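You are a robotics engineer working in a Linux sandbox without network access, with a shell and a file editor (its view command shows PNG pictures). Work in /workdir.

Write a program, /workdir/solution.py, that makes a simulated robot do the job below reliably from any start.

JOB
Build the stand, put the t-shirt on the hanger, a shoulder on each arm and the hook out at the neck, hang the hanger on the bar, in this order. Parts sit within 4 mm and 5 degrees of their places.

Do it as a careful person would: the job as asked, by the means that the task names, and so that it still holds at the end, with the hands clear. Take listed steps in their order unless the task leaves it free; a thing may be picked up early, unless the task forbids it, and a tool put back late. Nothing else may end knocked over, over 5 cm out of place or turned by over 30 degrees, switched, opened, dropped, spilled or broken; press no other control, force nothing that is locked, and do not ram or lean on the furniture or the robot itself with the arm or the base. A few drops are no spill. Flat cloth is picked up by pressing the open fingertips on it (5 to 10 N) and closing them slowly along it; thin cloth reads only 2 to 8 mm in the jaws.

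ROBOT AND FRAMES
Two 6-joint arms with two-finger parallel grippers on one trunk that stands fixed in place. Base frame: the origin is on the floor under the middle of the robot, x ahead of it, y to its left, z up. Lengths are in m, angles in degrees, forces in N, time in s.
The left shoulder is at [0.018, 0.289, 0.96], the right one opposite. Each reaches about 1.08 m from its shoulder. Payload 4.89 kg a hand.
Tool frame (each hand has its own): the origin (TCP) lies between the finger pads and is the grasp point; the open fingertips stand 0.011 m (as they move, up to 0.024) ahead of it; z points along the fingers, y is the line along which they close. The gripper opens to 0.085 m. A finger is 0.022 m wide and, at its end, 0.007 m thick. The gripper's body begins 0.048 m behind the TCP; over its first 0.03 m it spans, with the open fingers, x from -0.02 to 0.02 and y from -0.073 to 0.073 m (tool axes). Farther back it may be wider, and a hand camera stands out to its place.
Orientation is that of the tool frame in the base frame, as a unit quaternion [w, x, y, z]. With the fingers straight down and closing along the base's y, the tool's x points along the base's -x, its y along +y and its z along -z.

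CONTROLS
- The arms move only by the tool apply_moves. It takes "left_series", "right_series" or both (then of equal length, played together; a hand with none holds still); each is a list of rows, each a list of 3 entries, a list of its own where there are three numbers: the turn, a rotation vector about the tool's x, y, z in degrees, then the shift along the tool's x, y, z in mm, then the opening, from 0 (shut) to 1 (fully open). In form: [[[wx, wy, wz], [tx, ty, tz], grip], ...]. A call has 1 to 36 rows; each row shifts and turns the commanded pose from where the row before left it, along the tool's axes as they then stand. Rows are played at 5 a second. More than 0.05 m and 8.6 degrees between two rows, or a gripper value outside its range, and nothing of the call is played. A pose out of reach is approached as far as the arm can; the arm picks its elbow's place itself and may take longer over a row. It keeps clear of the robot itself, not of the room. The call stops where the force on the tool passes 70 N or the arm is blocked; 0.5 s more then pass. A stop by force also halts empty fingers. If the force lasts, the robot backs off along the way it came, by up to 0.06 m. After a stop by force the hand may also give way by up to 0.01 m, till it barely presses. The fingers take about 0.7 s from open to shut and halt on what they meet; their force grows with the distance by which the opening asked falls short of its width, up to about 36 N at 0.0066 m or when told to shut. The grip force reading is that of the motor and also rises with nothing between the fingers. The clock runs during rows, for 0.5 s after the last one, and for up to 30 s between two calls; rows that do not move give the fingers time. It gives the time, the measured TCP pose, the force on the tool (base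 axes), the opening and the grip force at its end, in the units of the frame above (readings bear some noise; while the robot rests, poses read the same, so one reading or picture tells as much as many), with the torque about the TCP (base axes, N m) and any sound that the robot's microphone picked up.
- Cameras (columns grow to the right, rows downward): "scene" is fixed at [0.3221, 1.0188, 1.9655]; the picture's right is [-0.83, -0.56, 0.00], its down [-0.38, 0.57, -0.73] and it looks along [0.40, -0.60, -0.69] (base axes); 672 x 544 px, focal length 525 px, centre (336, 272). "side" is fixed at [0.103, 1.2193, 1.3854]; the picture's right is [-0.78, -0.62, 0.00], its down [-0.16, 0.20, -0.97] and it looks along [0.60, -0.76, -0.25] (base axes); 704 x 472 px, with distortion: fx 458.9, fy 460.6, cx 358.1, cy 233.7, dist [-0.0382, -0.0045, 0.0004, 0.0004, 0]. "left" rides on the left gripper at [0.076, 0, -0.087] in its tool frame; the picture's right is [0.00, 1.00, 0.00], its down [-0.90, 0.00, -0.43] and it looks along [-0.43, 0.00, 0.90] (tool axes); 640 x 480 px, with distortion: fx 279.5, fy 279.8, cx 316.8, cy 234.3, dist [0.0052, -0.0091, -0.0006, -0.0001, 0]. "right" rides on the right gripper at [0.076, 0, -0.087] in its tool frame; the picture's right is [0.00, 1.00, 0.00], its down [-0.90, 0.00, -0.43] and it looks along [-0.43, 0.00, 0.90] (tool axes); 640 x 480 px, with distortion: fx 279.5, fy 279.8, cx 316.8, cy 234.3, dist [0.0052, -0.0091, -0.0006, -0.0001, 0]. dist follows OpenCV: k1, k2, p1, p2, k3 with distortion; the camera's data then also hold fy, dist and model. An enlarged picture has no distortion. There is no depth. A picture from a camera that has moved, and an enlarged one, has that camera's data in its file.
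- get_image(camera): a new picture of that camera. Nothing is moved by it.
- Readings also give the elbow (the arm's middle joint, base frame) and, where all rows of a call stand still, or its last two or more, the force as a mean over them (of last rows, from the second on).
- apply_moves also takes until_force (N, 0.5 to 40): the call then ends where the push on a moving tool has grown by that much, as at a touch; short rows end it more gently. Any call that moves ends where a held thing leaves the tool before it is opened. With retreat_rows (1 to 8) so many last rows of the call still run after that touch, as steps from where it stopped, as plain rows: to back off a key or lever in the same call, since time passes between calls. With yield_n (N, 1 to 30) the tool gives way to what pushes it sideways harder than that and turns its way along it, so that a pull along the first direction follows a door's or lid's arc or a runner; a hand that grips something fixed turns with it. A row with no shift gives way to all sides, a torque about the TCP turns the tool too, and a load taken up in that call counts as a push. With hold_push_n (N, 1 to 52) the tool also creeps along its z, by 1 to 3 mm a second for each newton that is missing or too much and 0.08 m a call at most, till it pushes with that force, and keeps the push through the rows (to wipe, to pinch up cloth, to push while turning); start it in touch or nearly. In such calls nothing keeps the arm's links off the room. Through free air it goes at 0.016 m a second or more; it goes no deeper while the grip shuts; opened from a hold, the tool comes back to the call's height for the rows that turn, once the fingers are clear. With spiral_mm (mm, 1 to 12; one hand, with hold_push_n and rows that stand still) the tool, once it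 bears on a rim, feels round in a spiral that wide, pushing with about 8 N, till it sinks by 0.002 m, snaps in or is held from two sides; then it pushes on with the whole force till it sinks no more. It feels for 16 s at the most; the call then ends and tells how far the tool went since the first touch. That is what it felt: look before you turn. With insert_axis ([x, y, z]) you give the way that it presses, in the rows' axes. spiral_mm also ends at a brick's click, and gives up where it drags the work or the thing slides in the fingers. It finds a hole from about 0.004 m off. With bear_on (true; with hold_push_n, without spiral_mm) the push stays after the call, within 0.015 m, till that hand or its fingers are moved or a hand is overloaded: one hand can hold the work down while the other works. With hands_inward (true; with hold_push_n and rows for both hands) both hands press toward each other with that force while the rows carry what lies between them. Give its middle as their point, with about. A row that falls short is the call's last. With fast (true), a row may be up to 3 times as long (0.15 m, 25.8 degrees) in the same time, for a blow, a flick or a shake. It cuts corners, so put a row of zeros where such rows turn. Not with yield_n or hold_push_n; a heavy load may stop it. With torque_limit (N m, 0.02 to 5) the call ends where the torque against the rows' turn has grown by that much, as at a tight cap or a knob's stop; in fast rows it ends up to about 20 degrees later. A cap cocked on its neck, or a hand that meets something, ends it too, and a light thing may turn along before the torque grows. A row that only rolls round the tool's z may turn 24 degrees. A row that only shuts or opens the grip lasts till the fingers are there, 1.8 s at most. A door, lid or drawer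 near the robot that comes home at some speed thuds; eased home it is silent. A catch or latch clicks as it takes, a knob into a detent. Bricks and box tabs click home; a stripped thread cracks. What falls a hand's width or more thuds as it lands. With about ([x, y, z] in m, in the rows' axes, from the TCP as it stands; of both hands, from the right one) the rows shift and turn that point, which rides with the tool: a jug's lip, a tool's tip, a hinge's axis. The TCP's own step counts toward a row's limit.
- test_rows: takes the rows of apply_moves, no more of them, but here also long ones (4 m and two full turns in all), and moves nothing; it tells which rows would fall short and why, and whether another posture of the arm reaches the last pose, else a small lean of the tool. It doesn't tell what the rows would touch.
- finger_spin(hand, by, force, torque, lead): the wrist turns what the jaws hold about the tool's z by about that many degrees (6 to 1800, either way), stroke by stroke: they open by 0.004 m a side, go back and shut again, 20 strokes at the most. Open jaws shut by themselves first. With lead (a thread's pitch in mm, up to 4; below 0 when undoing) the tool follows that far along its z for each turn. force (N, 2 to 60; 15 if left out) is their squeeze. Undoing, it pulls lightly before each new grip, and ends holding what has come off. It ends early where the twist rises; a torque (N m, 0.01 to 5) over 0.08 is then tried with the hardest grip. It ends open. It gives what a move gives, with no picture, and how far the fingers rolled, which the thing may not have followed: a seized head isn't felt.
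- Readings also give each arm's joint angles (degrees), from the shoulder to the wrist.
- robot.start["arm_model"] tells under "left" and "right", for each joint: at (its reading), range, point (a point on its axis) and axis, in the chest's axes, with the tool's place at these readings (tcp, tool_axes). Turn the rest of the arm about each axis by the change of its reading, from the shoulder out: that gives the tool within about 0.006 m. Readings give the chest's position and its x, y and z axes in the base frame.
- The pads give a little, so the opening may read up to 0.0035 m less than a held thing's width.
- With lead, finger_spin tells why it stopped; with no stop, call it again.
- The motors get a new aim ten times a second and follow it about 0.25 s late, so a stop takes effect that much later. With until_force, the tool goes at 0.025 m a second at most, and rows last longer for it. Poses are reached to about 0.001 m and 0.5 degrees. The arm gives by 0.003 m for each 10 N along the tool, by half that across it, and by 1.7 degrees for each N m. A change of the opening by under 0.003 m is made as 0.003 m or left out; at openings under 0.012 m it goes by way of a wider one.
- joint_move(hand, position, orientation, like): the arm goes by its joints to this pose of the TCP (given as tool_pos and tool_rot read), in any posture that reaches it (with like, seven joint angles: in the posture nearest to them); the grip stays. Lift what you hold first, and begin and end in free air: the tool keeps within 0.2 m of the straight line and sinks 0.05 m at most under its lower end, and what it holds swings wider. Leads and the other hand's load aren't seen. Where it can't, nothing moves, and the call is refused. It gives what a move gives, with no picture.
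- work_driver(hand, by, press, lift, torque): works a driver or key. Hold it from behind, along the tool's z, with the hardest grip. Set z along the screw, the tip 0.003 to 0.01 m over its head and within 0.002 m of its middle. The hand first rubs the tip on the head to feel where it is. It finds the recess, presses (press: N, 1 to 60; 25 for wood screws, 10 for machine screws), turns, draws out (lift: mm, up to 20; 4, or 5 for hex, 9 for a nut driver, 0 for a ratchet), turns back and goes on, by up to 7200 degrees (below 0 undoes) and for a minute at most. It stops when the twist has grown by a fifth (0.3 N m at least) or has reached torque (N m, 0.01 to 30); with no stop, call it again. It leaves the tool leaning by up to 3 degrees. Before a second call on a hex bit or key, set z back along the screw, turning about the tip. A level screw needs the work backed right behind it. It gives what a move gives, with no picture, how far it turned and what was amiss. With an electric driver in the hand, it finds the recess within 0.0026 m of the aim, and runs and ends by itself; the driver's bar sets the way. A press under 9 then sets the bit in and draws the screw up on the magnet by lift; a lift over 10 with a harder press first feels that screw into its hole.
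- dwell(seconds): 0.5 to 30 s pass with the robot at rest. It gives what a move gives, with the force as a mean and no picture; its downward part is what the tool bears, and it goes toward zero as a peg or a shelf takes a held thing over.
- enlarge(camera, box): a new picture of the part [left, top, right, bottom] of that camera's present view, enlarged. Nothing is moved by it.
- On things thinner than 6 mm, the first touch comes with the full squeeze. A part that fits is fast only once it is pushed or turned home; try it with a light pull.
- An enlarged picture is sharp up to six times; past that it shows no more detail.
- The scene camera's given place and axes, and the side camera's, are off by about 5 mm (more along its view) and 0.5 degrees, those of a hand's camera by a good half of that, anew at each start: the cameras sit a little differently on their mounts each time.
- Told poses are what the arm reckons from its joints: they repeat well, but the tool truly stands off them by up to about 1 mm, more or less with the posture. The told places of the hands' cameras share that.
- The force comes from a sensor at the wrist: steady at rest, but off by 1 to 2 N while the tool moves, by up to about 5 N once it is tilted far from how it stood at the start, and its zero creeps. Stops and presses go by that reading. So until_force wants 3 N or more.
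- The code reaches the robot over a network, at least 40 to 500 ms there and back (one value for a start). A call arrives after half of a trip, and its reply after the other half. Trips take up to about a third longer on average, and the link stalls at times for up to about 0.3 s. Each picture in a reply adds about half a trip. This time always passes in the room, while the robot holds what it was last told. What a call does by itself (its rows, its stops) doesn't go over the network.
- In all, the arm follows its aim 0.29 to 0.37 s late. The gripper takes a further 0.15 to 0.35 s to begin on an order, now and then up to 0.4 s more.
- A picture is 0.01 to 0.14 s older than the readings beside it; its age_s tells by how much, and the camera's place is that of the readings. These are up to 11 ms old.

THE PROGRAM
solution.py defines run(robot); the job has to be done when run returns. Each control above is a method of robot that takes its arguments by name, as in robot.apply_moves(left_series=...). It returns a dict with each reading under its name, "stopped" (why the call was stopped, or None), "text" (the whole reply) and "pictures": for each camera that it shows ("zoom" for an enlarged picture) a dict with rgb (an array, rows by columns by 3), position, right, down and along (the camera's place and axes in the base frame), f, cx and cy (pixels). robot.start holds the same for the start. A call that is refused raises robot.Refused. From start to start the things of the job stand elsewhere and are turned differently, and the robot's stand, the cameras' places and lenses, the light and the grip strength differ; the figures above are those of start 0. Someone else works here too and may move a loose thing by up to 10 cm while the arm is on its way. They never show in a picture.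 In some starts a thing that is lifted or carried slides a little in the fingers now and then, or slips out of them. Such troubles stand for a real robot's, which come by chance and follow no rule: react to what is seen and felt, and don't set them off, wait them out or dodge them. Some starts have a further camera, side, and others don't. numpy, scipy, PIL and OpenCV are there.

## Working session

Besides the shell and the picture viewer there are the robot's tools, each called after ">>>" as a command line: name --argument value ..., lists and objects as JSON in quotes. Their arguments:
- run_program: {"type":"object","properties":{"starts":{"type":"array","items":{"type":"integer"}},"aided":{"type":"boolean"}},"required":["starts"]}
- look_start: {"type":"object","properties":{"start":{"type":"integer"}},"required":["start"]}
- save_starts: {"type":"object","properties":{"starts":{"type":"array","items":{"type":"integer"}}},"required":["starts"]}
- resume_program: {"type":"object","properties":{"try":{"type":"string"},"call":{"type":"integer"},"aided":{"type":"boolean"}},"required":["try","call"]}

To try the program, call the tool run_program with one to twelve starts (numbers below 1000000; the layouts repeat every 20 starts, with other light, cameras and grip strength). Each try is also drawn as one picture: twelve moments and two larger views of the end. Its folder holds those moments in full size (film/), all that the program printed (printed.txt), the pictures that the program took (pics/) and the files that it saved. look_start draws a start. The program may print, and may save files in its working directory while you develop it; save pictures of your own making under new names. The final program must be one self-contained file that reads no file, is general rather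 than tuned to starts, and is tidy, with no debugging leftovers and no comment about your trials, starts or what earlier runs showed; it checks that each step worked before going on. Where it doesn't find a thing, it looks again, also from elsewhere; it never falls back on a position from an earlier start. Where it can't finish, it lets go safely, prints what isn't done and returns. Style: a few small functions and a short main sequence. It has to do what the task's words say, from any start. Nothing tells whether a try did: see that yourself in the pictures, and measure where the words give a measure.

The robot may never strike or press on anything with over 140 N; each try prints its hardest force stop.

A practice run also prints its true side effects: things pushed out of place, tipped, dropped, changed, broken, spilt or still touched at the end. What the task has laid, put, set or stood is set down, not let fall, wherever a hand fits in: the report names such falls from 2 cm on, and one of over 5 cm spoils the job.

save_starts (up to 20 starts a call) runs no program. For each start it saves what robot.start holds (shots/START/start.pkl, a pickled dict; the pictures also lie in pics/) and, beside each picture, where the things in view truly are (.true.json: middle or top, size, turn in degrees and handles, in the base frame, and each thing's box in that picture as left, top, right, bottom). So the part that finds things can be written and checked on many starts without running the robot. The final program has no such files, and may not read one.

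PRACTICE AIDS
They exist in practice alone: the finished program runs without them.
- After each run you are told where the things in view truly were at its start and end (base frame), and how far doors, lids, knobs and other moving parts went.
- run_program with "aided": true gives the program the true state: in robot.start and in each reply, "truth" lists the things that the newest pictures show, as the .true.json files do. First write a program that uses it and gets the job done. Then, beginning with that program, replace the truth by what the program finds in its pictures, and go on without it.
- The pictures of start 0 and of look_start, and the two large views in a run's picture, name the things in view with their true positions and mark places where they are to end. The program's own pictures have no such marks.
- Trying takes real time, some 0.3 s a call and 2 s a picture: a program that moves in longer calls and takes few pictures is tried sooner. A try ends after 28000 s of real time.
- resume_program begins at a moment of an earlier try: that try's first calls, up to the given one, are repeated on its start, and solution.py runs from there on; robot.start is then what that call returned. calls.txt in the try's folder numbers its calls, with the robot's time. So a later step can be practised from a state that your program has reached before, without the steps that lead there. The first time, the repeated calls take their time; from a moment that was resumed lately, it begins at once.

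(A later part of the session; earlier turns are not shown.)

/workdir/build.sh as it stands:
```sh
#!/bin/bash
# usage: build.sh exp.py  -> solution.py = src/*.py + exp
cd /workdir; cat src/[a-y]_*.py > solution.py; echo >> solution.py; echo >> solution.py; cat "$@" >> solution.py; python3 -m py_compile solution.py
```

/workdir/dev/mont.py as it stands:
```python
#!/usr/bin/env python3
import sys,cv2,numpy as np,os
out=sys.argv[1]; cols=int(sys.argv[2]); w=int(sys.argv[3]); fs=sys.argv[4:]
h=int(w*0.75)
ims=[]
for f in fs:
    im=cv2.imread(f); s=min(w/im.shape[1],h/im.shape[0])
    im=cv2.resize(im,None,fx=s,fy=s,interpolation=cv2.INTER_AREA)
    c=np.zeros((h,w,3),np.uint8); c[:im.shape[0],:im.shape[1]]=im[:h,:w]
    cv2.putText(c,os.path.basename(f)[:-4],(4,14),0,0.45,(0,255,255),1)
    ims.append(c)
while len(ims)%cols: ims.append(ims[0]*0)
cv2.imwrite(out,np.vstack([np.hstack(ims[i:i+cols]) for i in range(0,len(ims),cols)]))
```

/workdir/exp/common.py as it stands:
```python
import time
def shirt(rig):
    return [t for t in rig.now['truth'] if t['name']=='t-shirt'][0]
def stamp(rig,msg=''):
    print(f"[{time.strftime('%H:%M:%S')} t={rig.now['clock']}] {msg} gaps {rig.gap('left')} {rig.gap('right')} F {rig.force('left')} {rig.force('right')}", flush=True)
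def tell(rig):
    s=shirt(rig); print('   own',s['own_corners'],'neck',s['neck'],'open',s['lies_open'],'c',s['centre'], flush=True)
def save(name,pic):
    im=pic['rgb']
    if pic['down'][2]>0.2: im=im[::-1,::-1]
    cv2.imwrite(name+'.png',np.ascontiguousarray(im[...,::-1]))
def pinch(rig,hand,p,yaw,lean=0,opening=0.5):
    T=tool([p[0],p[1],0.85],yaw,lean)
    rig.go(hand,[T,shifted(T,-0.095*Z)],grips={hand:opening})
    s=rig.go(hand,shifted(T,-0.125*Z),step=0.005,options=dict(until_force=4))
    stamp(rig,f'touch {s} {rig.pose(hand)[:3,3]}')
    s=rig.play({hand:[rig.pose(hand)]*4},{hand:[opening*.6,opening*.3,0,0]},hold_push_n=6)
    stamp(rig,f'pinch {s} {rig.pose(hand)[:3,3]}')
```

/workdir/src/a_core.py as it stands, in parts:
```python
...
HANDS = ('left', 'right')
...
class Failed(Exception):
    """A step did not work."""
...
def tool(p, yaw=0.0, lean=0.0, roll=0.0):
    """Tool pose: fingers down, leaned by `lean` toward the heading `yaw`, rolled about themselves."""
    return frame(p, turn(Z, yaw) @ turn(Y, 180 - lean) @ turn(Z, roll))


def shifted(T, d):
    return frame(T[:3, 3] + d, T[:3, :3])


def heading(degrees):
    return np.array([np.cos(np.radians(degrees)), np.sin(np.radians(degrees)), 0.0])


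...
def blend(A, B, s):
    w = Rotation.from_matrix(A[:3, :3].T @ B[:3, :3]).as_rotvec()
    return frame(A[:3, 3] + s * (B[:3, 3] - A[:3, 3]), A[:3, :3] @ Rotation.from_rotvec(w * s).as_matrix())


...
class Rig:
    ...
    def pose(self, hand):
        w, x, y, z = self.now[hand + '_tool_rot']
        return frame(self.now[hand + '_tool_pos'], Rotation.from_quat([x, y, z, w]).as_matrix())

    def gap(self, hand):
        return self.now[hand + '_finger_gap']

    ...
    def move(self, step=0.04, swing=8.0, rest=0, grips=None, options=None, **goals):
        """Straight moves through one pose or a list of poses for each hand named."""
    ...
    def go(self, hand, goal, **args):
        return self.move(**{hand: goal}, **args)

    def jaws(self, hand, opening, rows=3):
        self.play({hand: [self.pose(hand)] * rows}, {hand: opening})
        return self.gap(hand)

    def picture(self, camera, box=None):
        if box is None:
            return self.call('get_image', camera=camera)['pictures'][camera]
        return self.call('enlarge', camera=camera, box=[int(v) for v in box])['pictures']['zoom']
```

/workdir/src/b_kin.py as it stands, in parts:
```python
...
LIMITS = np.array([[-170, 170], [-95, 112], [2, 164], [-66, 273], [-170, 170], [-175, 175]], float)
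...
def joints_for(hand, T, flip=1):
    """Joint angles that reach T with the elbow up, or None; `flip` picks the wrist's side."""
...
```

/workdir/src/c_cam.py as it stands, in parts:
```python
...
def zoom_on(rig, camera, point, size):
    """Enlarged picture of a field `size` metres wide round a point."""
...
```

View /workdir/dev/m.png

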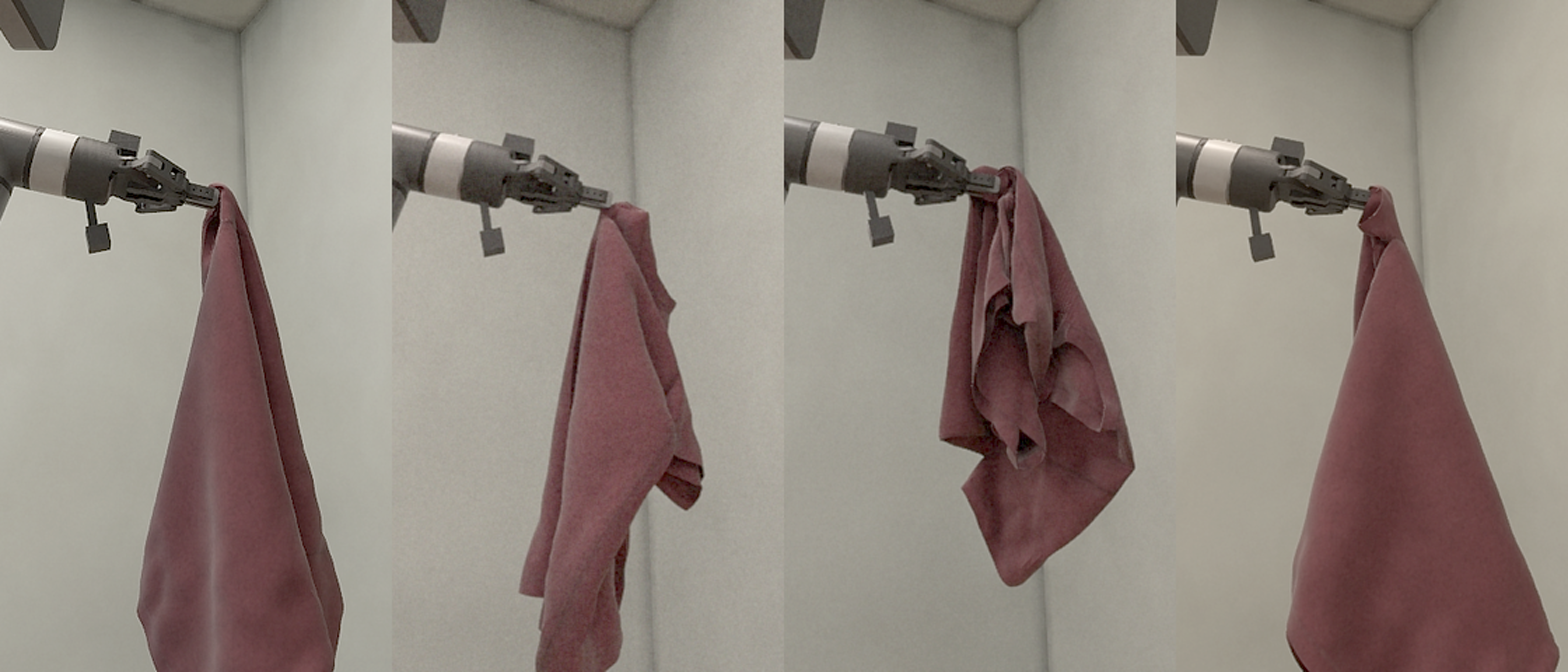

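View /workdir/dev/m2.png

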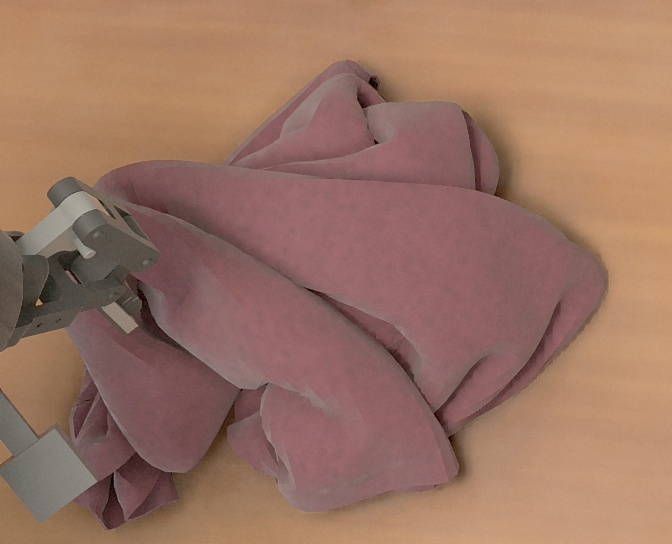

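```bash
cd /workdir; cat >> exp/common.py <<'E'
def layout(rig):
    b=[t for t in rig.robot.start['truth'] if t['name']=='rail base'][0]['centre']
    L=[(.857,.092),(.846,-.191),(.882,-.073),(.856,.036),(.903,.053),(.908,-.017),(.947,-.068),(.906,-.087),(.899,-.039),(.915,-.058),(.913,-.038),(.901,-.022),(.888,.003),(.927,-.067),(.897,.083),(.926,-.033),(.915,.01),(.91,-.022),(.916,-.052),(.939,-.061)]
    return int(np.argmin(np.linalg.norm(np.array(L)-b[:2],axis=1)))
FAST=dict(step=0.048,swing=8.5)
E
cat > exp/sh3.py <<'E'
def airgrab(rig,hand,k,yaw,up=0.015):
    p=np.array(shirt(rig)['own_corners'][k])
    T=tool(p+up*Z,yaw,90)
    rig.go(hand,shifted(T,-0.1*heading(yaw)),grips={hand:1},**FAST)
    rig.picture(hand)
    p=np.array(shirt(rig)['own_corners'][k])
    T=tool(p+up*Z+0.005*heading(yaw),yaw,90)
    rig.go(hand,T,step=0.03)
    rig.jaws(hand,0,1)
    stamp(rig,'airgrab'); tell(rig)
def run(robot):
    rig=Rig(robot)
    sh=shirt(rig); c=np.array(sh['centre'])
    n=layout(rig)
    stamp(rig,f'layout {n}')
    p=np.array(sh['corners'][0])
    T=tool([p[0],p[1],0.85],-45)
    rig.go('left',[T,shifted(T,-0.106*Z)],grips={'left':0.6},**FAST)
    rig.jaws('left',0,1)
    stamp(rig,'closed')
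    rig.move(left=[tool([p[0],p[1],1.0],-45),tool([0.62,0.15,1.6],-50,85)],right=[tool([0.4,-0.25,1.3],20,30),tool([0.45,-0.2,1.15],65,90)],**FAST,rest=3)
    stamp(rig,'lifted'); rig.picture('right'); tell(rig)
    if n in (0,11,9):
        airgrab(rig,'right',2,50)
        rig.move(left=tool([0.6,0.25,1.4],-60,90),right=tool([0.6,-0.25,1.4],60,90),**FAST,rest=3)
        w=0.25
    else:
        airgrab(rig,'right',1,50)
        rig.move(left=[rig.pose('left'),tool([0.5,0.3,1.2],-50,90)],right=[rig.pose('right'),tool([0.62,-0.1,1.55],50,90)],grips={'left':1},**FAST,rest=3)
        stamp(rig,'swapped'); rig.picture('left'); tell(rig)
        airgrab(rig,'left',0,-50)
        rig.move(left=tool([0.6,0.16,1.4],-60,90),right=tool([0.6,-0.16,1.4],60,90),**FAST,rest=3)
        w=0.16
    stamp(rig,'spread'); tell(rig)
    for h in HANDS: save(h,rig.picture(h))
    for cam in ('scene','side'): save(cam,zoom_on(rig,cam,np.array([0.6,0,1.2]),0.9))
    d=np.array([0.7,0.7,0])*(1 if n in (0,9,14) else -1)*w; d[1]=abs(d[1])
    rig.move(left=tool(np.array([0.62,0,1.4])+d,-60,90),right=tool(np.array([0.62,0,1.4])-d,60,90),**FAST,rest=3)
    for cam in ('scene','side'): save(cam+'2',zoom_on(rig,cam,np.array([0.6,0,1.2]),0.9))
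    stamp(rig,'turned'); tell(rig)
E
./build.sh exp/common.py exp/sh3.py
```

```text
(no output)
```

>>> run_program --starts '[0,11,14]' --aided true

```text
start 0: the program ran to its end; ended at 23 s after 16 calls; force stops 0; side effects: cr top is still touched; picture: runs/006_start0/film.png
truly, at the start (base frame, m): rail base middle [0.857, 0.092, 0.751], turned -95.0 degrees; steel tube middle [0.738, -0.258, 0.746], turned -75.0 degrees; steel tube middle [0.761, -0.339, 0.746], turned -75.0 degrees; tube joiner middle [0.641, -0.144, 0.758], turned 121.0 degrees; side hook middle [0.751, 0.409, 0.731], turned 107.0 degrees; post head middle [0.58, 0.334, 0.756], turned -23.0 degrees; steel tube middle [0.75, -0.299, 0.746], turned -75.0 degrees; steel tube middle [0.772, -0.38, 0.746], turned -75.0 degrees; tube joiner middle [0.595, -0.09, 0.758], turned 6.0 degrees; side hook middle [0.598, 0.137, 0.731], turned -121.0 degrees; post head middle [0.575, 0.261, 0.756], turned 61.0 degrees; top bar middle [0.783, -0.42, 0.746], turned 15.0 degrees; end knob middle [0.626, 0.056, 0.732], turned 62.0 degrees; end knob middle [0.639, 0.269, 0.732], turned 76.0 degrees; t-shirt middle [0.629, 0.54, 0.755], its own corners (two of the hem, then the upper outer ends) [[0.596, 0.523, 0.734], [0.562, 0.552, 0.721], [0.607, 0.495, 0.721], [0.542, 0.607, 0.721]], the middle of its top edge [0.671, 0.555, 0.722], 15% lying open; hanger middle [0.955, 0.56, 0.742], turned -83.0 degrees
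truly, at the end (base frame, m): rail base middle [0.857, 0.092, 0.751], turned -95.0 degrees; steel tube middle [0.738, -0.258, 0.746], turned -75.0 degrees; steel tube middle [0.761, -0.339, 0.746], turned -75.0 degrees; tube joiner middle [0.641, -0.144, 0.758], turned 121.0 degrees; side hook middle [0.751, 0.409, 0.731], turned 107.0 degrees; post head middle [0.58, 0.334, 0.756], turned -23.0 degrees; steel tube middle [0.75, -0.299, 0.746], turned -75.0 degrees; steel tube middle [0.772, -0.38, 0.746], turned -75.0 degrees; tube joiner middle [0.595, -0.09, 0.758], turned 6.0 degrees; side hook middle [0.598, 0.137, 0.731], turned -121.0 degrees; post head middle [0.575, 0.261, 0.756], turned 61.0 degrees; top bar middle [0.783, -0.42, 0.746], turned 15.0 degrees; end knob middle [0.626, 0.056, 0.732], turned 62.0 degrees; end knob middle [0.639, 0.269, 0.732], turned 76.0 degrees; t-shirt middle [0.807, 0.145, 1.125], its own corners (two of the hem, then the upper outer ends) [[0.794, 0.148, 1.044], [0.736, 0.115, 0.862], [0.86, 0.138, 0.889], [0.818, 0.151, 1.404]], the middle of its top edge [0.827, 0.206, 1.133], 12% lying open; hanger middle [0.955, 0.56, 0.742], turned -83.0 degrees
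[09:01:30 t=0.0] layout 0 gaps 0.0851 0.0851 F [0. 0. 0.] [0. 0. 0.]
[09:01:56 t=6.2] closed gaps 0.0021 0.0851 F [-0.4 -0.5  0.4] [-0.2 -0.7  0.3]
[09:03:08 t=12.3] lifted gaps 0.0021 0.0851 F [-1.7  2.3  1.9] [-0.1 -1.   0.8]
   own [[0.638, 0.123, 1.241], [0.607, 0.101, 1.056], [0.713, 0.125, 1.089], [0.644, 0.13, 1.601]] neck [0.654, 0.186, 1.33] open 0.11 c [0.648, 0.125, 1.323]
[09:03:42 t=16.5] airgrab gaps 0.0021 0.0 F [-1.8  2.4  1.9] [-0.2 -1.2  1.1]
   own [[0.635, 0.121, 1.241], [0.602, 0.096, 1.056], [0.709, 0.124, 1.088], [0.644, 0.129, 1.601]] neck [0.651, 0.185, 1.33] open 0.11 c [0.646, 0.123, 1.322]
[09:04:24 t=20.3] spread gaps 0.0021 0.0 F [-1.6  2.   2.4] [ 0.5 -1.2  1.2]
   own [[0.616, 0.208, 1.042], [0.582, 0.178, 0.858], [0.69, 0.194, 0.891], [0.623, 0.226, 1.403]] neck [0.64, 0.272, 1.13] open 0.11 c [0.626, 0.211, 1.124]
[09:05:00 t=23.0] turned gaps 0.0021 0.0 F [-2.4  2.6  1.8] [ 0.2 -1.   1.5]
   own [[0.789, 0.15, 1.044], [0.73, 0.121, 0.862], [0.853, 0.142, 0.888], [0.818, 0.151, 1.404]] neck [0.824, 0.208, 1.133] open 0.12 c [0.804, 0.147, 1.125]

start 11: the program ran to its end; ended at 26 s after 16 calls; force stops 0; side effects: cr top is still touched; picture: runs/006_start11/film.png
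truly, at the start (base frame, m): rail base middle [0.901, -0.022, 0.751], turned -84.0 degrees; steel tube middle [0.722, -0.319, 0.746], turned -95.0 degrees; steel tube middle [0.714, -0.403, 0.746], turned -95.0 degrees; tube joiner middle [0.579, -0.046, 0.758], turned 108.0 degrees; side hook middle [0.661, 0.289, 0.731], turned -171.0 degrees; post head middle [0.693, 0.211, 0.756], turned 38.0 degrees; steel tube middle [0.718, -0.361, 0.746], turned -95.0 degrees; steel tube middle [0.71, -0.445, 0.746], turned -95.0 degrees; tube joiner middle [0.602, -0.229, 0.758], turned 92.0 degrees; side hook middle [0.688, 0.061, 0.731], turned 152.0 degrees; post head middle [0.602, 0.065, 0.756], turned 39.0 degrees; top bar middle [0.706, -0.486, 0.746], turned -5.0 degrees; end knob middle [0.708, -0.043, 0.732], turned -41.0 degrees; end knob middle [0.599, -0.147, 0.732], turned -152.0 degrees; t-shirt middle [0.679, 0.44, 0.755], its own corners (two of the hem, then the upper outer ends) [[0.646, 0.423, 0.734], [0.612, 0.452, 0.721], [0.657, 0.395, 0.721], [0.592, 0.507, 0.721]], the middle of its top edge [0.721, 0.455, 0.722], 15% lying open; hanger middle [0.92, 0.479, 0.742], turned -98.0 degrees
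truly, at the end (base frame, m): rail base middle [0.901, -0.022, 0.751], turned -84.0 degrees; steel tube middle [0.722, -0.319, 0.746], turned -95.0 degrees; steel tube middle [0.714, -0.403, 0.746], turned -95.0 degrees; tube joiner middle [0.579, -0.046, 0.758], turned 108.0 degrees; side hook middle [0.661, 0.289, 0.731], turned -171.0 degrees; post head middle [0.693, 0.211, 0.756], turned 38.0 degrees; steel tube middle [0.718, -0.361, 0.746], turned -95.0 degrees; steel tube middle [0.71, -0.445, 0.746], turned -95.0 degrees; tube joiner middle [0.602, -0.229, 0.758], turned 92.0 degrees; side hook middle [0.688, 0.061, 0.731], turned 152.0 degrees; post head middle [0.602, 0.065, 0.756], turned 39.0 degrees; top bar middle [0.706, -0.486, 0.746], turned -5.0 degrees; end knob middle [0.708, -0.043, 0.732], turned -41.0 degrees; end knob middle [0.599, -0.147, 0.732], turned -152.0 degrees; t-shirt middle [0.458, 0.142, 1.126], its own corners (two of the hem, then the upper outer ends) [[0.446, 0.139, 1.045], [0.406, 0.093, 0.864], [0.513, 0.148, 0.89], [0.445, 0.154, 1.415]], the middle of its top edge [0.456, 0.205, 1.132], 12% lying open; hanger middle [0.92, 0.479, 0.742], turned -98.0 degrees
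[09:01:30 t=0.0] layout 11 gaps 0.0851 0.0851 F [0. 0. 0.] [0. 0. 0.]
[09:01:54 t=6.2] closed gaps 0.0021 0.0851 F [ 0.2 -0.4  4.4] [-0.2 -0.2 -0.2]
[09:03:08 t=11.9] lifted gaps 0.0021 0.0851 F [-1.1  1.3 -3.3] [-2.4  0.  -0.1]
   own [[0.64, 0.131, 1.241], [0.614, 0.104, 1.057], [0.708, 0.157, 1.088], [0.628, 0.128, 1.612]] neck [0.638, 0.191, 1.329] open 0.11 c [0.647, 0.131, 1.321]
[09:04:12 t=18.1] airgrab gaps 0.0021 0.0 F [-1.3  1.2 -4. ] [-2.3 -0.1 -0.5]
   own [[0.639, 0.123, 1.24], [0.612, 0.091, 1.057], [0.708, 0.137, 1.087], [0.628, 0.128, 1.611]] neck [0.64, 0.185, 1.328] open 0.11 c [0.648, 0.124, 1.321]
[09:04:51 t=21.5] spread gaps 0.0021 0.0 F [-2.4  1.8 -3.2] [-3.4  0.  -0.5]
   own [[0.617, 0.212, 1.045], [0.592, 0.173, 0.862], [0.69, 0.216, 0.892], [0.6, 0.229, 1.415]] neck [0.62, 0.276, 1.131] open 0.11 c [0.624, 0.213, 1.126]
[09:05:48 t=25.5] turned gaps 0.0021 0.0 F [-1.3  1.4 -3.5] [-2.9  0.   0. ]
   own [[0.44, 0.142, 1.045], [0.4, 0.101, 0.864], [0.503, 0.151, 0.889], [0.445, 0.154, 1.416]] neck [0.453, 0.206, 1.132] open 0.11 c [0.454, 0.144, 1.126]

start 14: the program ran to its end; ended at 30 s after 22 calls; force stops 1, the hardest at 125 N; side effects: none; picture: runs/006_start14/film.png
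truly, at the start (base frame, m): rail base middle [0.897, 0.083, 0.751], turned -93.0 degrees; steel tube middle [0.862, -0.228, 0.746], turned -97.0 degrees; steel tube middle [0.852, -0.311, 0.746], turned -97.0 degrees; tube joiner middle [0.713, -0.129, 0.758], turned -115.0 degrees; side hook middle [0.645, 0.336, 0.731], turned 156.0 degrees; post head middle [0.65, -0.045, 0.756], turned 82.0 degrees; steel tube middle [0.857, -0.27, 0.746], turned -97.0 degrees; steel tube middle [0.847, -0.353, 0.746], turned -97.0 degrees; tube joiner middle [0.672, 0.272, 0.758], turned 73.0 degrees; side hook middle [0.648, 0.171, 0.731], turned -119.0 degrees; post head middle [0.631, 0.1, 0.756], turned -7.0 degrees; top bar middle [0.842, -0.395, 0.746], turned -7.0 degrees; end knob middle [0.673, 0.008, 0.732], turned 117.0 degrees; end knob middle [0.57, 0.166, 0.732], turned -84.0 degrees; t-shirt middle [0.679, 0.54, 0.755], its own corners (two of the hem, then the upper outer ends) [[0.646, 0.523, 0.734], [0.612, 0.552, 0.721], [0.657, 0.495, 0.721], [0.592, 0.607, 0.721]], the middle of its top edge [0.721, 0.555, 0.722], 15% lying open; hanger middle [0.969, 0.581, 0.742], turned -83.0 degrees
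truly, at the end (base frame, m): rail base middle [0.897, 0.083, 0.751], turned -93.0 degrees; steel tube middle [0.862, -0.228, 0.746], turned -97.0 degrees; steel tube middle [0.852, -0.311, 0.746], turned -97.0 degrees; tube joiner middle [0.713, -0.129, 0.758], turned -115.0 degrees; side hook middle [0.645, 0.336, 0.731], turned 156.0 degrees; post head middle [0.65, -0.045, 0.756], turned 82.0 degrees; steel tube middle [0.857, -0.27, 0.746], turned -97.0 degrees; steel tube middle [0.847, -0.353, 0.746], turned -97.0 degrees; tube joiner middle [0.672, 0.272, 0.758], turned 73.0 degrees; side hook middle [0.648, 0.173, 0.731], turned -125.0 degrees; post head middle [0.631, 0.1, 0.756], turned -7.0 degrees; top bar middle [0.842, -0.395, 0.746], turned -7.0 degrees; end knob middle [0.673, 0.008, 0.732], turned 117.0 degrees; end knob middle [0.574, 0.166, 0.732], turned -13.0 degrees; t-shirt middle [0.641, 0.126, 0.751], its own corners (two of the hem, then the upper outer ends) [[0.611, 0.187, 0.722], [0.624, 0.113, 0.743], [0.65, 0.101, 0.721], [0.625, 0.16, 0.771]], the middle of its top edge [0.596, 0.224, 0.725], 18% lying open; hanger middle [0.969, 0.581, 0.742], turned -83.0 degrees
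[09:01:30 t=0.0] layout 14 gaps 0.0851 0.0851 F [0. 0. 0.] [0. 0. 0.]
[09:02:00 t=6.5] closed gaps 0.002 0.0851 F [0.7 0.3 0.9] [ 0.2 -0.3  0. ]
[09:03:15 t=12.8] lifted gaps 0.002 0.0851 F [-1.1  9.   3.1] [-0.1  3.1 -4.1]
   own [[0.641, 0.123, 1.235], [0.632, 0.082, 1.052], [0.709, 0.14, 1.08], [0.628, 0.115, 1.593]] neck [0.628, 0.179, 1.318] open 0.1 c [0.648, 0.122, 1.315]
[09:03:57 t=17.4] airgrab gaps 0.002 0.0 F [-0.6  8.5  3.2] [-0.5  3.2 -4.4]
   own [[0.636, 0.123, 1.235], [0.62, 0.083, 1.052], [0.7, 0.14, 1.079], [0.628, 0.115, 1.593]] neck [0.625, 0.18, 1.319] open 0.11 c [0.643, 0.123, 1.315]
[09:04:36 t=19.8] swapped gaps 0.0851 0.0 F [-0.5  8.7  4.9] [-0.2  3.  -5.1]
   own [[0.611, 0.187, 0.722], [0.624, 0.113, 0.743], [0.65, 0.101, 0.721], [0.625, 0.16, 0.771]] neck [0.596, 0.224, 0.725] open 0.18 c [0.641, 0.126, 0.751]
[09:04:44 t=27.2] airgrab gaps 0.0 0.0 F [-0.5  8.8  4.5] [ 0.   3.5 -4.7]
   own [[0.611, 0.187, 0.722], [0.624, 0.113, 0.743], [0.65, 0.101, 0.721], [0.625, 0.16, 0.771]] neck [0.596, 0.224, 0.725] open 0.18 c [0.641, 0.126, 0.751]
[09:04:45 t=28.2] spread gaps 0.0 0.0 F [-0.9  9.4  4.6] [-0.6  3.2 -5.2]
   own [[0.611, 0.187, 0.722], [0.624, 0.113, 0.743], [0.65, 0.101, 0.721], [0.625, 0.16, 0.771]] neck [0.596, 0.224, 0.725] open 0.18 c [0.641, 0.126, 0.751]
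[09:04:49 t=29.8] turned gaps 0.0 0.0 F [-0.7  8.9  4.9] [-0.3  2.8 -5.1]
   own [[0.611, 0.187, 0.722], [0.624, 0.113, 0.743], [0.65, 0.101, 0.721], [0.625, 0.16, 0.771]] neck [0.596, 0.224, 0.725] open 0.18 c [0.641, 0.126, 0.751]
```

```bash
cd /workdir; dev/mont.py dev/m.png 3 600 runs/006_start0/{left,right,scene,side,scene2,side2}.png runs/006_start11/{scene,side,scene2}.png  runs/006_start14/{side,scene2,side2}.png
```

```text
(no output)
```

View /workdir/dev/m.png

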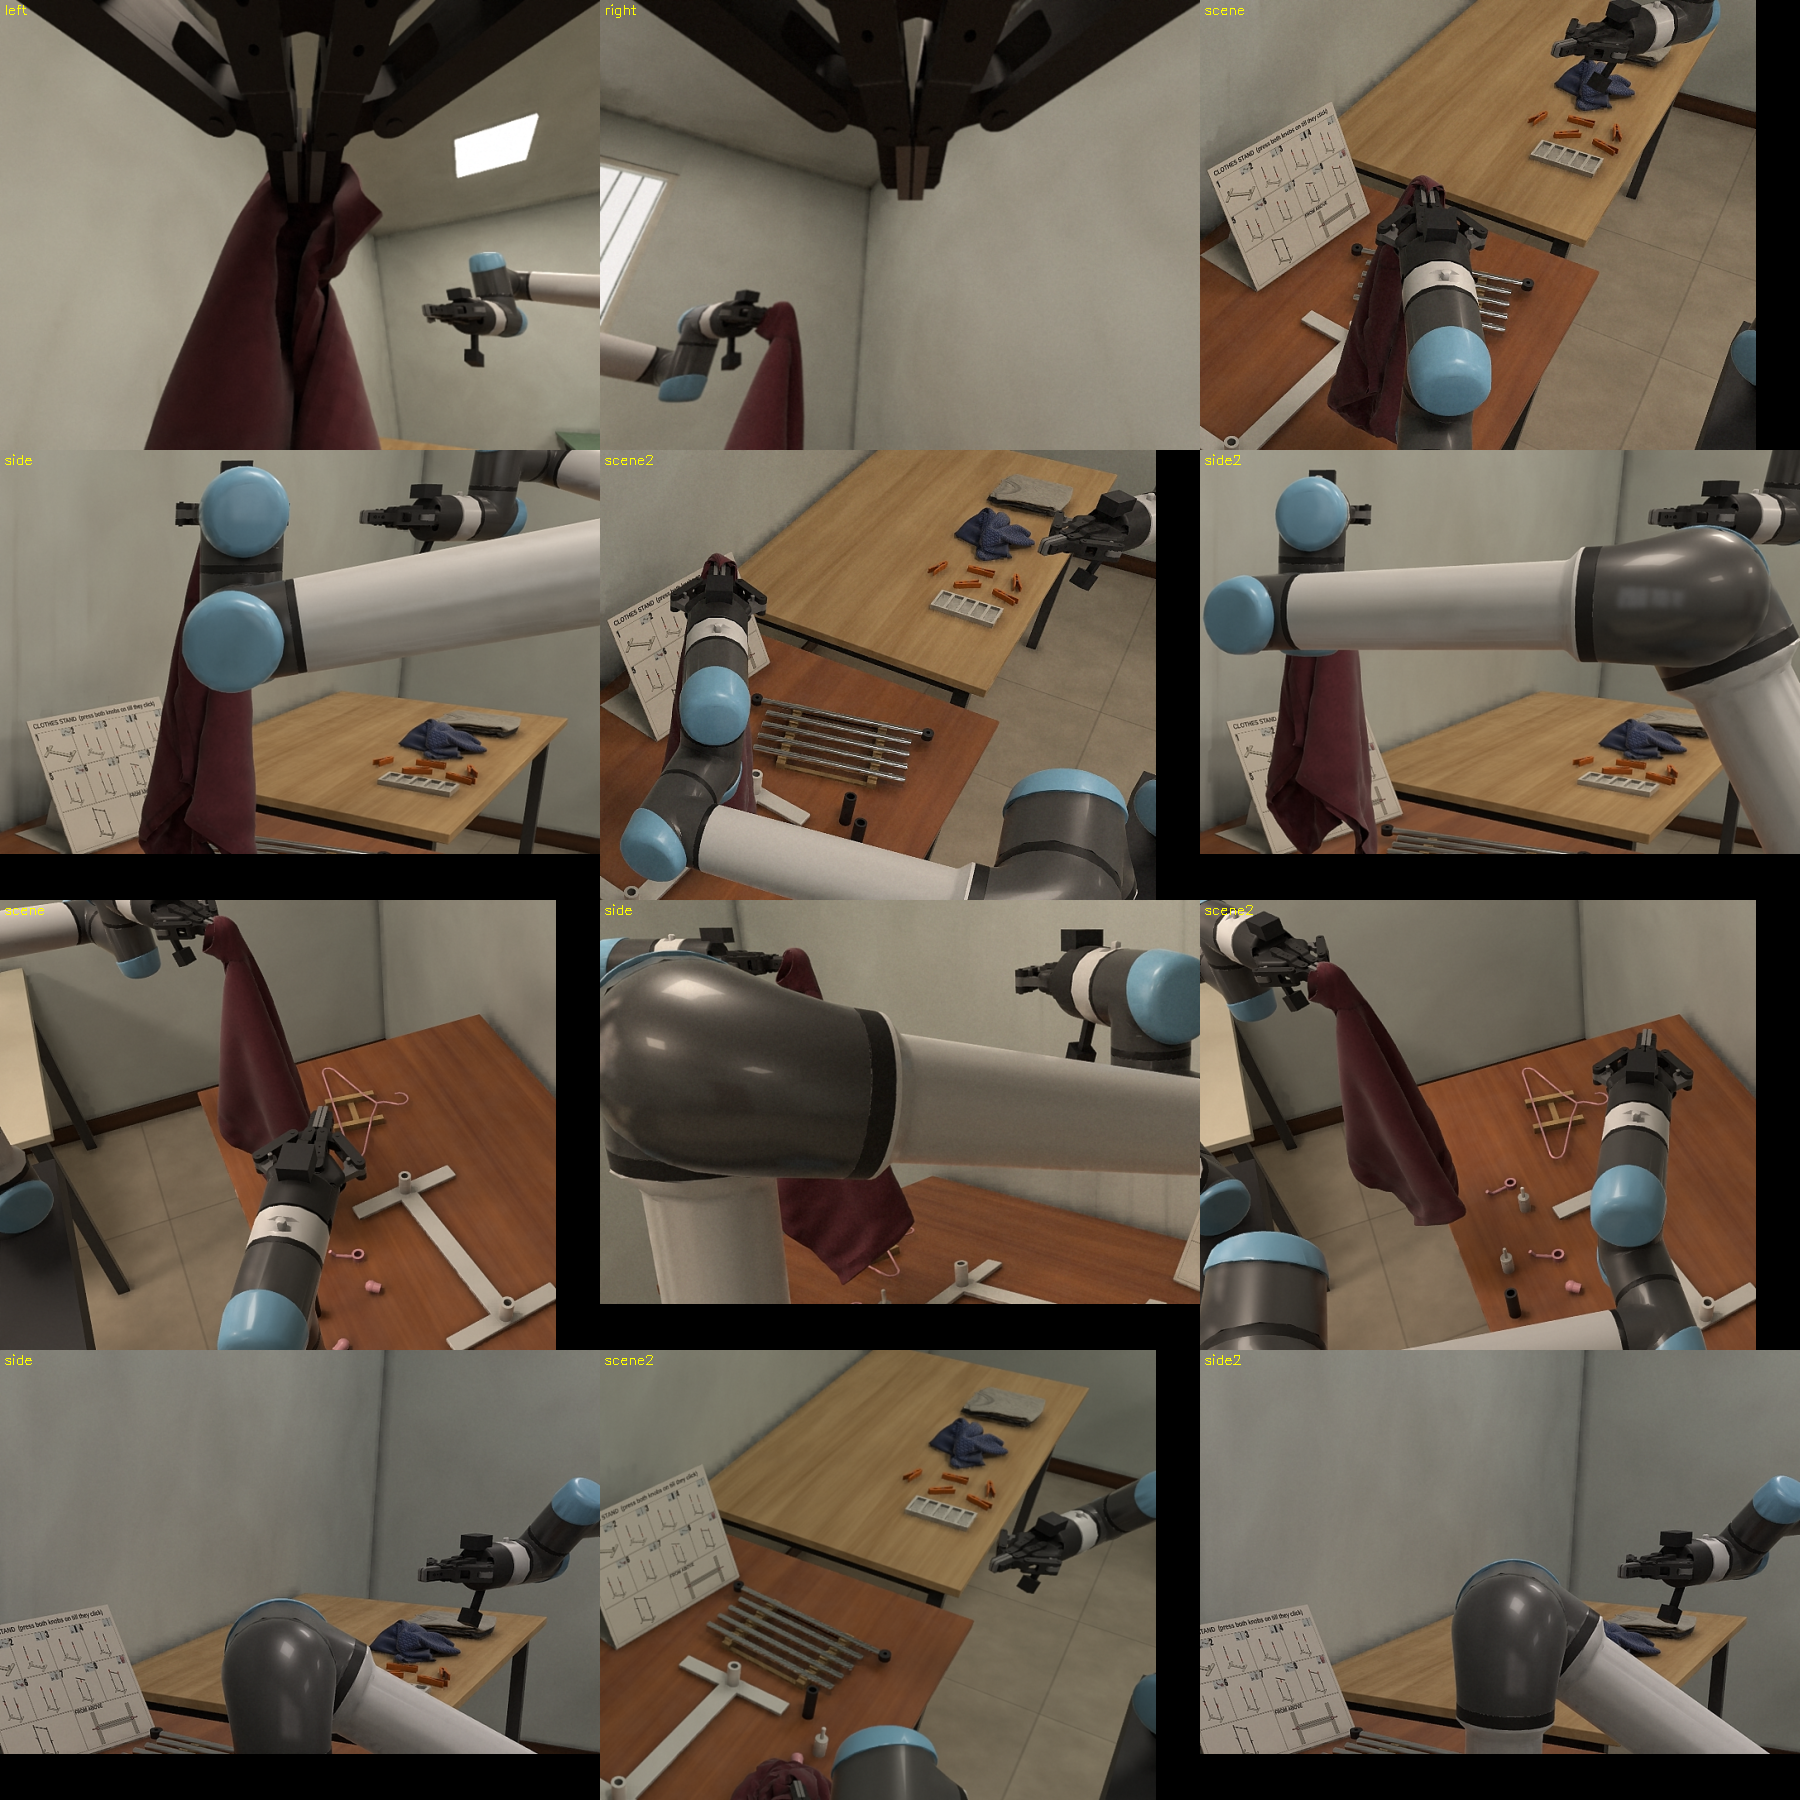

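```bash
cd /workdir; cat > dev/lib.py <<'E'
import glob
for f in sorted(glob.glob('/workdir/src/[a-y]_*.py')): exec(compile(open(f).read(),f,'exec'))
import json, pickle, os, sys
np.set_printoptions(precision=4,suppress=True,linewidth=180)
def loadpic(path):
    p=json.load(open(path[:-4]+'.json')); p={k:(np.array(v) if isinstance(v,list) else v) for k,v in p.items()}
    p['rgb']=cv2.imread(path)[...,::-1].copy(); return p
def wr(name,im,gamma=1):
    im=np.asarray(im)
    if im.dtype==bool: im=im*255
    if gamma!=1: im=255*(im/255.)**gamma
    im=np.clip(im,0,255).astype(np.uint8)
    cv2.imwrite(name,im[...,::-1] if im.ndim==3 else im)
E
python3 - <<'E'
exec(open('/workdir/dev/lib.py').read())
for p,y,l in [([0.713,0.125,1.104],50,90),([0.65,0.05,1.104],50,90),([0.45,-0.2,1.15],65,90)]:
    print(joints_for('right',tool(p,y,l)))
print(os.listdir('runs/006_start0/pics'))
for f in sorted(glob.glob('runs/006_start0/pics/*right.json')): print(f,open(f).read()[:200])
E
cat runs/006_start0/calls.txt;  dev/mont.py dev/m.png 3 500 $(ls runs/006_start0/pics/*right.png | sed -n 2,3p) runs/006_start0/film/08*
```

```text
[ 23.2547  45.2132  85.444  220.6571  63.2547   0.    ]
[ 18.2783  35.9522 103.9913 229.9435  58.2783   0.    ]
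[-27.6226 -16.291  123.8001  17.5091   2.6226 180.    ]
['014_right.json', '000_scene.png', '000_left.json', '000_left.png', '015_zoom.json', '018_zoom.png', '000_scene.json', '013_left.json', '013_left.png', '000_right.png', '016_zoom.json', '016_zoom.png', '014_right.png', '006_right.json', '018_zoom.json', '019_zoom.json', '000_side.json', '006_right.png', '008_right.json', '019_zoom.png', '015_zoom.png', '000_right.json', '000_side.png', '008_right.png']
runs/006_start0/pics/000_right.json {"position": [0.2974, -0.1037, 1.5058], "right": [-0.001, 1.0, 0.0009], "down": [0.9031, 0.0005, 0.4294], "along": [0.4294, 0.0012, -0.9031], "f": 279.5, "cx": 316.8, "cy": 234.3, "fy": 279.8, "dist":
runs/006_start0/pics/006_right.json {"position": [0.4097, -0.2801, 1.0787], "right": [-0.902, 0.4318, 0.0062], "down": [-0.1722, -0.3729, 0.9117], "along": [0.396, 0.8212, 0.4108], "f": 279.5, "cx": 316.8, "cy": 234.3, "fy": 279.8, "dis
runs/006_start0/pics/008_right.json {"position": [0.4116, -0.2771, 1.0776], "right": [-0.9009, 0.4341, 0.0072], "down": [-0.1751, -0.3784, 0.9089], "along": [0.3972, 0.8175, 0.417], "f": 279.5, "cx": 316.8, "cy": 234.3, "fy": 279.8, "di
runs/006_start0/pics/014_right.json {"position": [0.5554, -0.3243, 1.3233], "right": [-0.8662, 0.4997, 0.0014], "down": [-0.2172, -0.3791, 0.8995], "along": [0.4499, 0.7789, 0.4368], "f": 279.5, "cx": 316.8, "cy": 234.3, "fy": 279.8, "d
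1 4.5 s apply_moves
2 6.2 s apply_moves
3 12.3 s apply_moves
4 12.3 s get_image
5 13.4 s apply_moves
6 13.4 s get_image
7 14.4 s apply_moves
8 16.5 s apply_moves
9 20.3 s apply_moves
10 20.4 s get_image
11 20.5 s get_image
12 20.6 s enlarge
13 20.7 s enlarge
14 23.0 s apply_moves
15 23.1 s enlarge
16 23.2 s enlarge
```

View /workdir/dev/m.png

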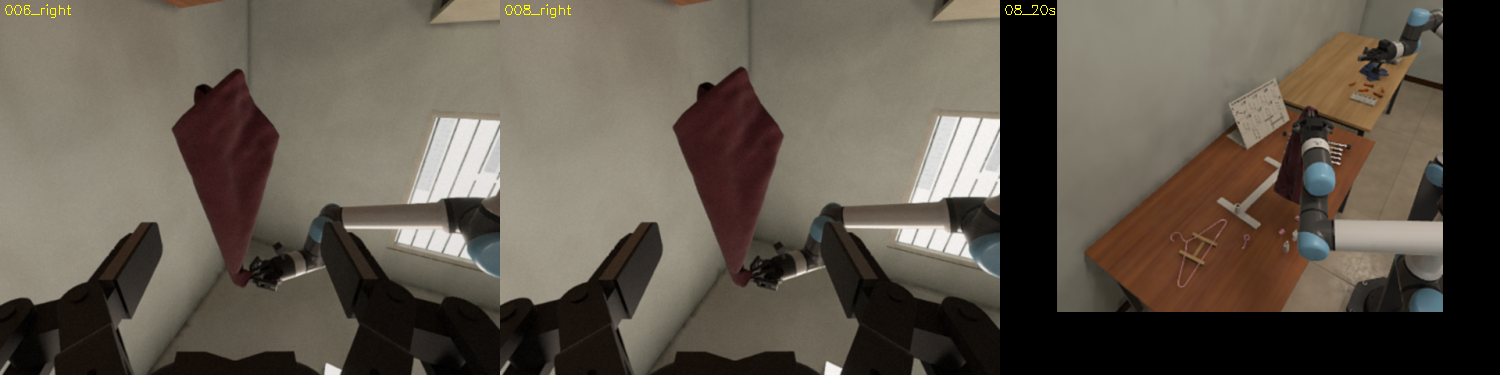

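```bash
cd /workdir; cat >> src/b_kin.py <<'E'


def slack(q):
    """How far, in degrees, a posture is from the joints' ends, the stretched elbow and the lined-up wrist."""
    if q is None:
        return -100.0
    return float(min(np.min(q - LIMITS[:, 0]), np.min(LIMITS[:, 1] - q), q[2] - 12, abs(q[4]) - 15, 165 - abs(q[4])))
E
cat >> exp/common.py <<'E'
def mv(rig,**a):
    goals={h:a[h] for h in HANDS if h in a}
    for h,g in goals.items():
        at=rig.pose(h)
        for T in (g if isinstance(g,list) else [g]):
            for s in np.linspace(0.1,1,10):
                q=joints_for(h,blend(at,T,s))
                if slack(q)<0: raise Failed(f'{h} no reach {q} {T[:3,3]}')
            at=T
    a={**FAST,**a}
    s=rig.move(**a)
    if s: raise Failed(s)
    for h,g in goals.items():
        T=g[-1] if isinstance(g,list) else g
        e=np.linalg.norm(rig.pose(h)[:3,3]-T[:3,3])
        if e>0.01: raise Failed(f'{h} short by {e} '+rig.now['text'][:300])
E
cat > exp/sh3.py <<'E'
def airgrab(rig,hand,k,yaw,up=0.02):
    p=np.array(shirt(rig)['own_corners'][k])
    T=tool(p+up*Z+0.005*heading(yaw),yaw,85)
    mv(rig,**{hand:[shifted(T,-0.08*heading(yaw)),T]},grips={hand:1})
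    save(f'grab{k}',rig.picture(hand))
    rig.jaws(hand,0,1)
    stamp(rig,'airgrab'); tell(rig)
    if rig.gap(hand)<0.001: raise Failed('missed')
def run(robot):
    rig=Rig(robot)
    sh=shirt(rig); c=np.array(sh['centre'])
    n=layout(rig)
    stamp(rig,f'layout {n}')
    p=np.array(sh['corners'][0])
    T=tool([p[0],p[1],0.85],-45)
    mv(rig,left=[T,shifted(T,-0.106*Z)],grips={'left':0.6})
    rig.jaws('left',0,1)
    stamp(rig,'closed')
    mv(rig,left=[tool([p[0],p[1],1.0],-45),tool([0.62,0.15,1.6],-45,85)],right=[tool([0.4,-0.2,1.3],20,30),tool([0.52,-0.12,1.15],40,85)],rest=3)
    stamp(rig,'lifted'); rig.picture('right'); tell(rig)
    if n in (0,11,9):
        airgrab(rig,'right',2,50)
        mv(rig,left=tool([0.66,0.25,1.4],-40,75),right=tool([0.66,-0.25,1.4],40,75),rest=3)
        w=0.25
    else:
        airgrab(rig,'right',1,50)
        mv(rig,left=[rig.pose('left'),tool([0.55,0.2,1.25],-40,85)],right=[rig.pose('right'),tool([0.62,-0.1,1.55],45,85)],grips={'left':1},rest=3)
        stamp(rig,'swapped'); rig.picture('left'); tell(rig)
        airgrab(rig,'left',0,-50)
        mv(rig,left=tool([0.66,0.16,1.4],-40,75),right=tool([0.66,-0.16,1.4],40,75),rest=3)
        w=0.16
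    stamp(rig,'spread'); tell(rig)
    for h in HANDS: save(h,rig.picture(h))
    for cam in ('scene','side'): save(cam,zoom_on(rig,cam,np.array([0.66,0,1.2]),0.9))
    d=np.array([0.7,0.7,0])*(1 if n in (0,9,14) else -1)*w; d[1]=abs(d[1])
    mv(rig,left=tool(np.array([0.7,0,1.25])+d,-20,65),right=tool(np.array([0.7,0,1.25])-d,20,65),rest=3)
    for cam in ('scene','side'): save(cam+'2',zoom_on(rig,cam,np.array([0.7,0,1.1]),0.9))
    stamp(rig,'turned'); tell(rig)
E
./build.sh exp/common.py exp/sh3.py; python3 - <<'E'
exec(open('/workdir/dev/lib.py').read())
for h,p,y,l in [('left',[0.62,0.15,1.6],-45,85),('right',[0.52,-0.12,1.15],40,85),('left',[0.55,0.2,1.25],-40,85),('right',[0.62,-0.1,1.55],45,85),('left',[0.66,0.25,1.4],-40,75),('left',[0.875,.175,1.25],-20,65),('left',[0.525,.175,1.25],-20,65),('left',[0.6,-0.05,1.25],-50,85)]:
    q=joints_for(h,tool(p,y,l)); print(q,slack(q))
E
```

```text
[ -5.1356  -0.2347  69.7764 151.7692  40.1248  -5.9583] 25.124771960248502
[  2.2737   4.4009 138.3531 226.4419  52.4422  -3.8574] 25.646942410116765
[-13.395   -8.7862 130.8092 203.6761  36.8975  -6.6921] 21.89752386815637
[  2.2679   0.141   77.0668 160.4154  47.4689  -4.6033] 32.46894319690564
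[-15.8557  -4.7779  96.4053 156.1081  36.9247 -20.8887] 21.9247135850744
[  3.3606  26.5355  74.9228 165.5067  74.9585  -7.1986] 59.95848256830912
[  7.6516 -19.7177 124.2031 168.9679  78.8243  -5.2859] 39.79690043949962
[ 20.3022  15.2795 105.1233 204.6515  60.4265  -2.8457] 45.426490564824626
```

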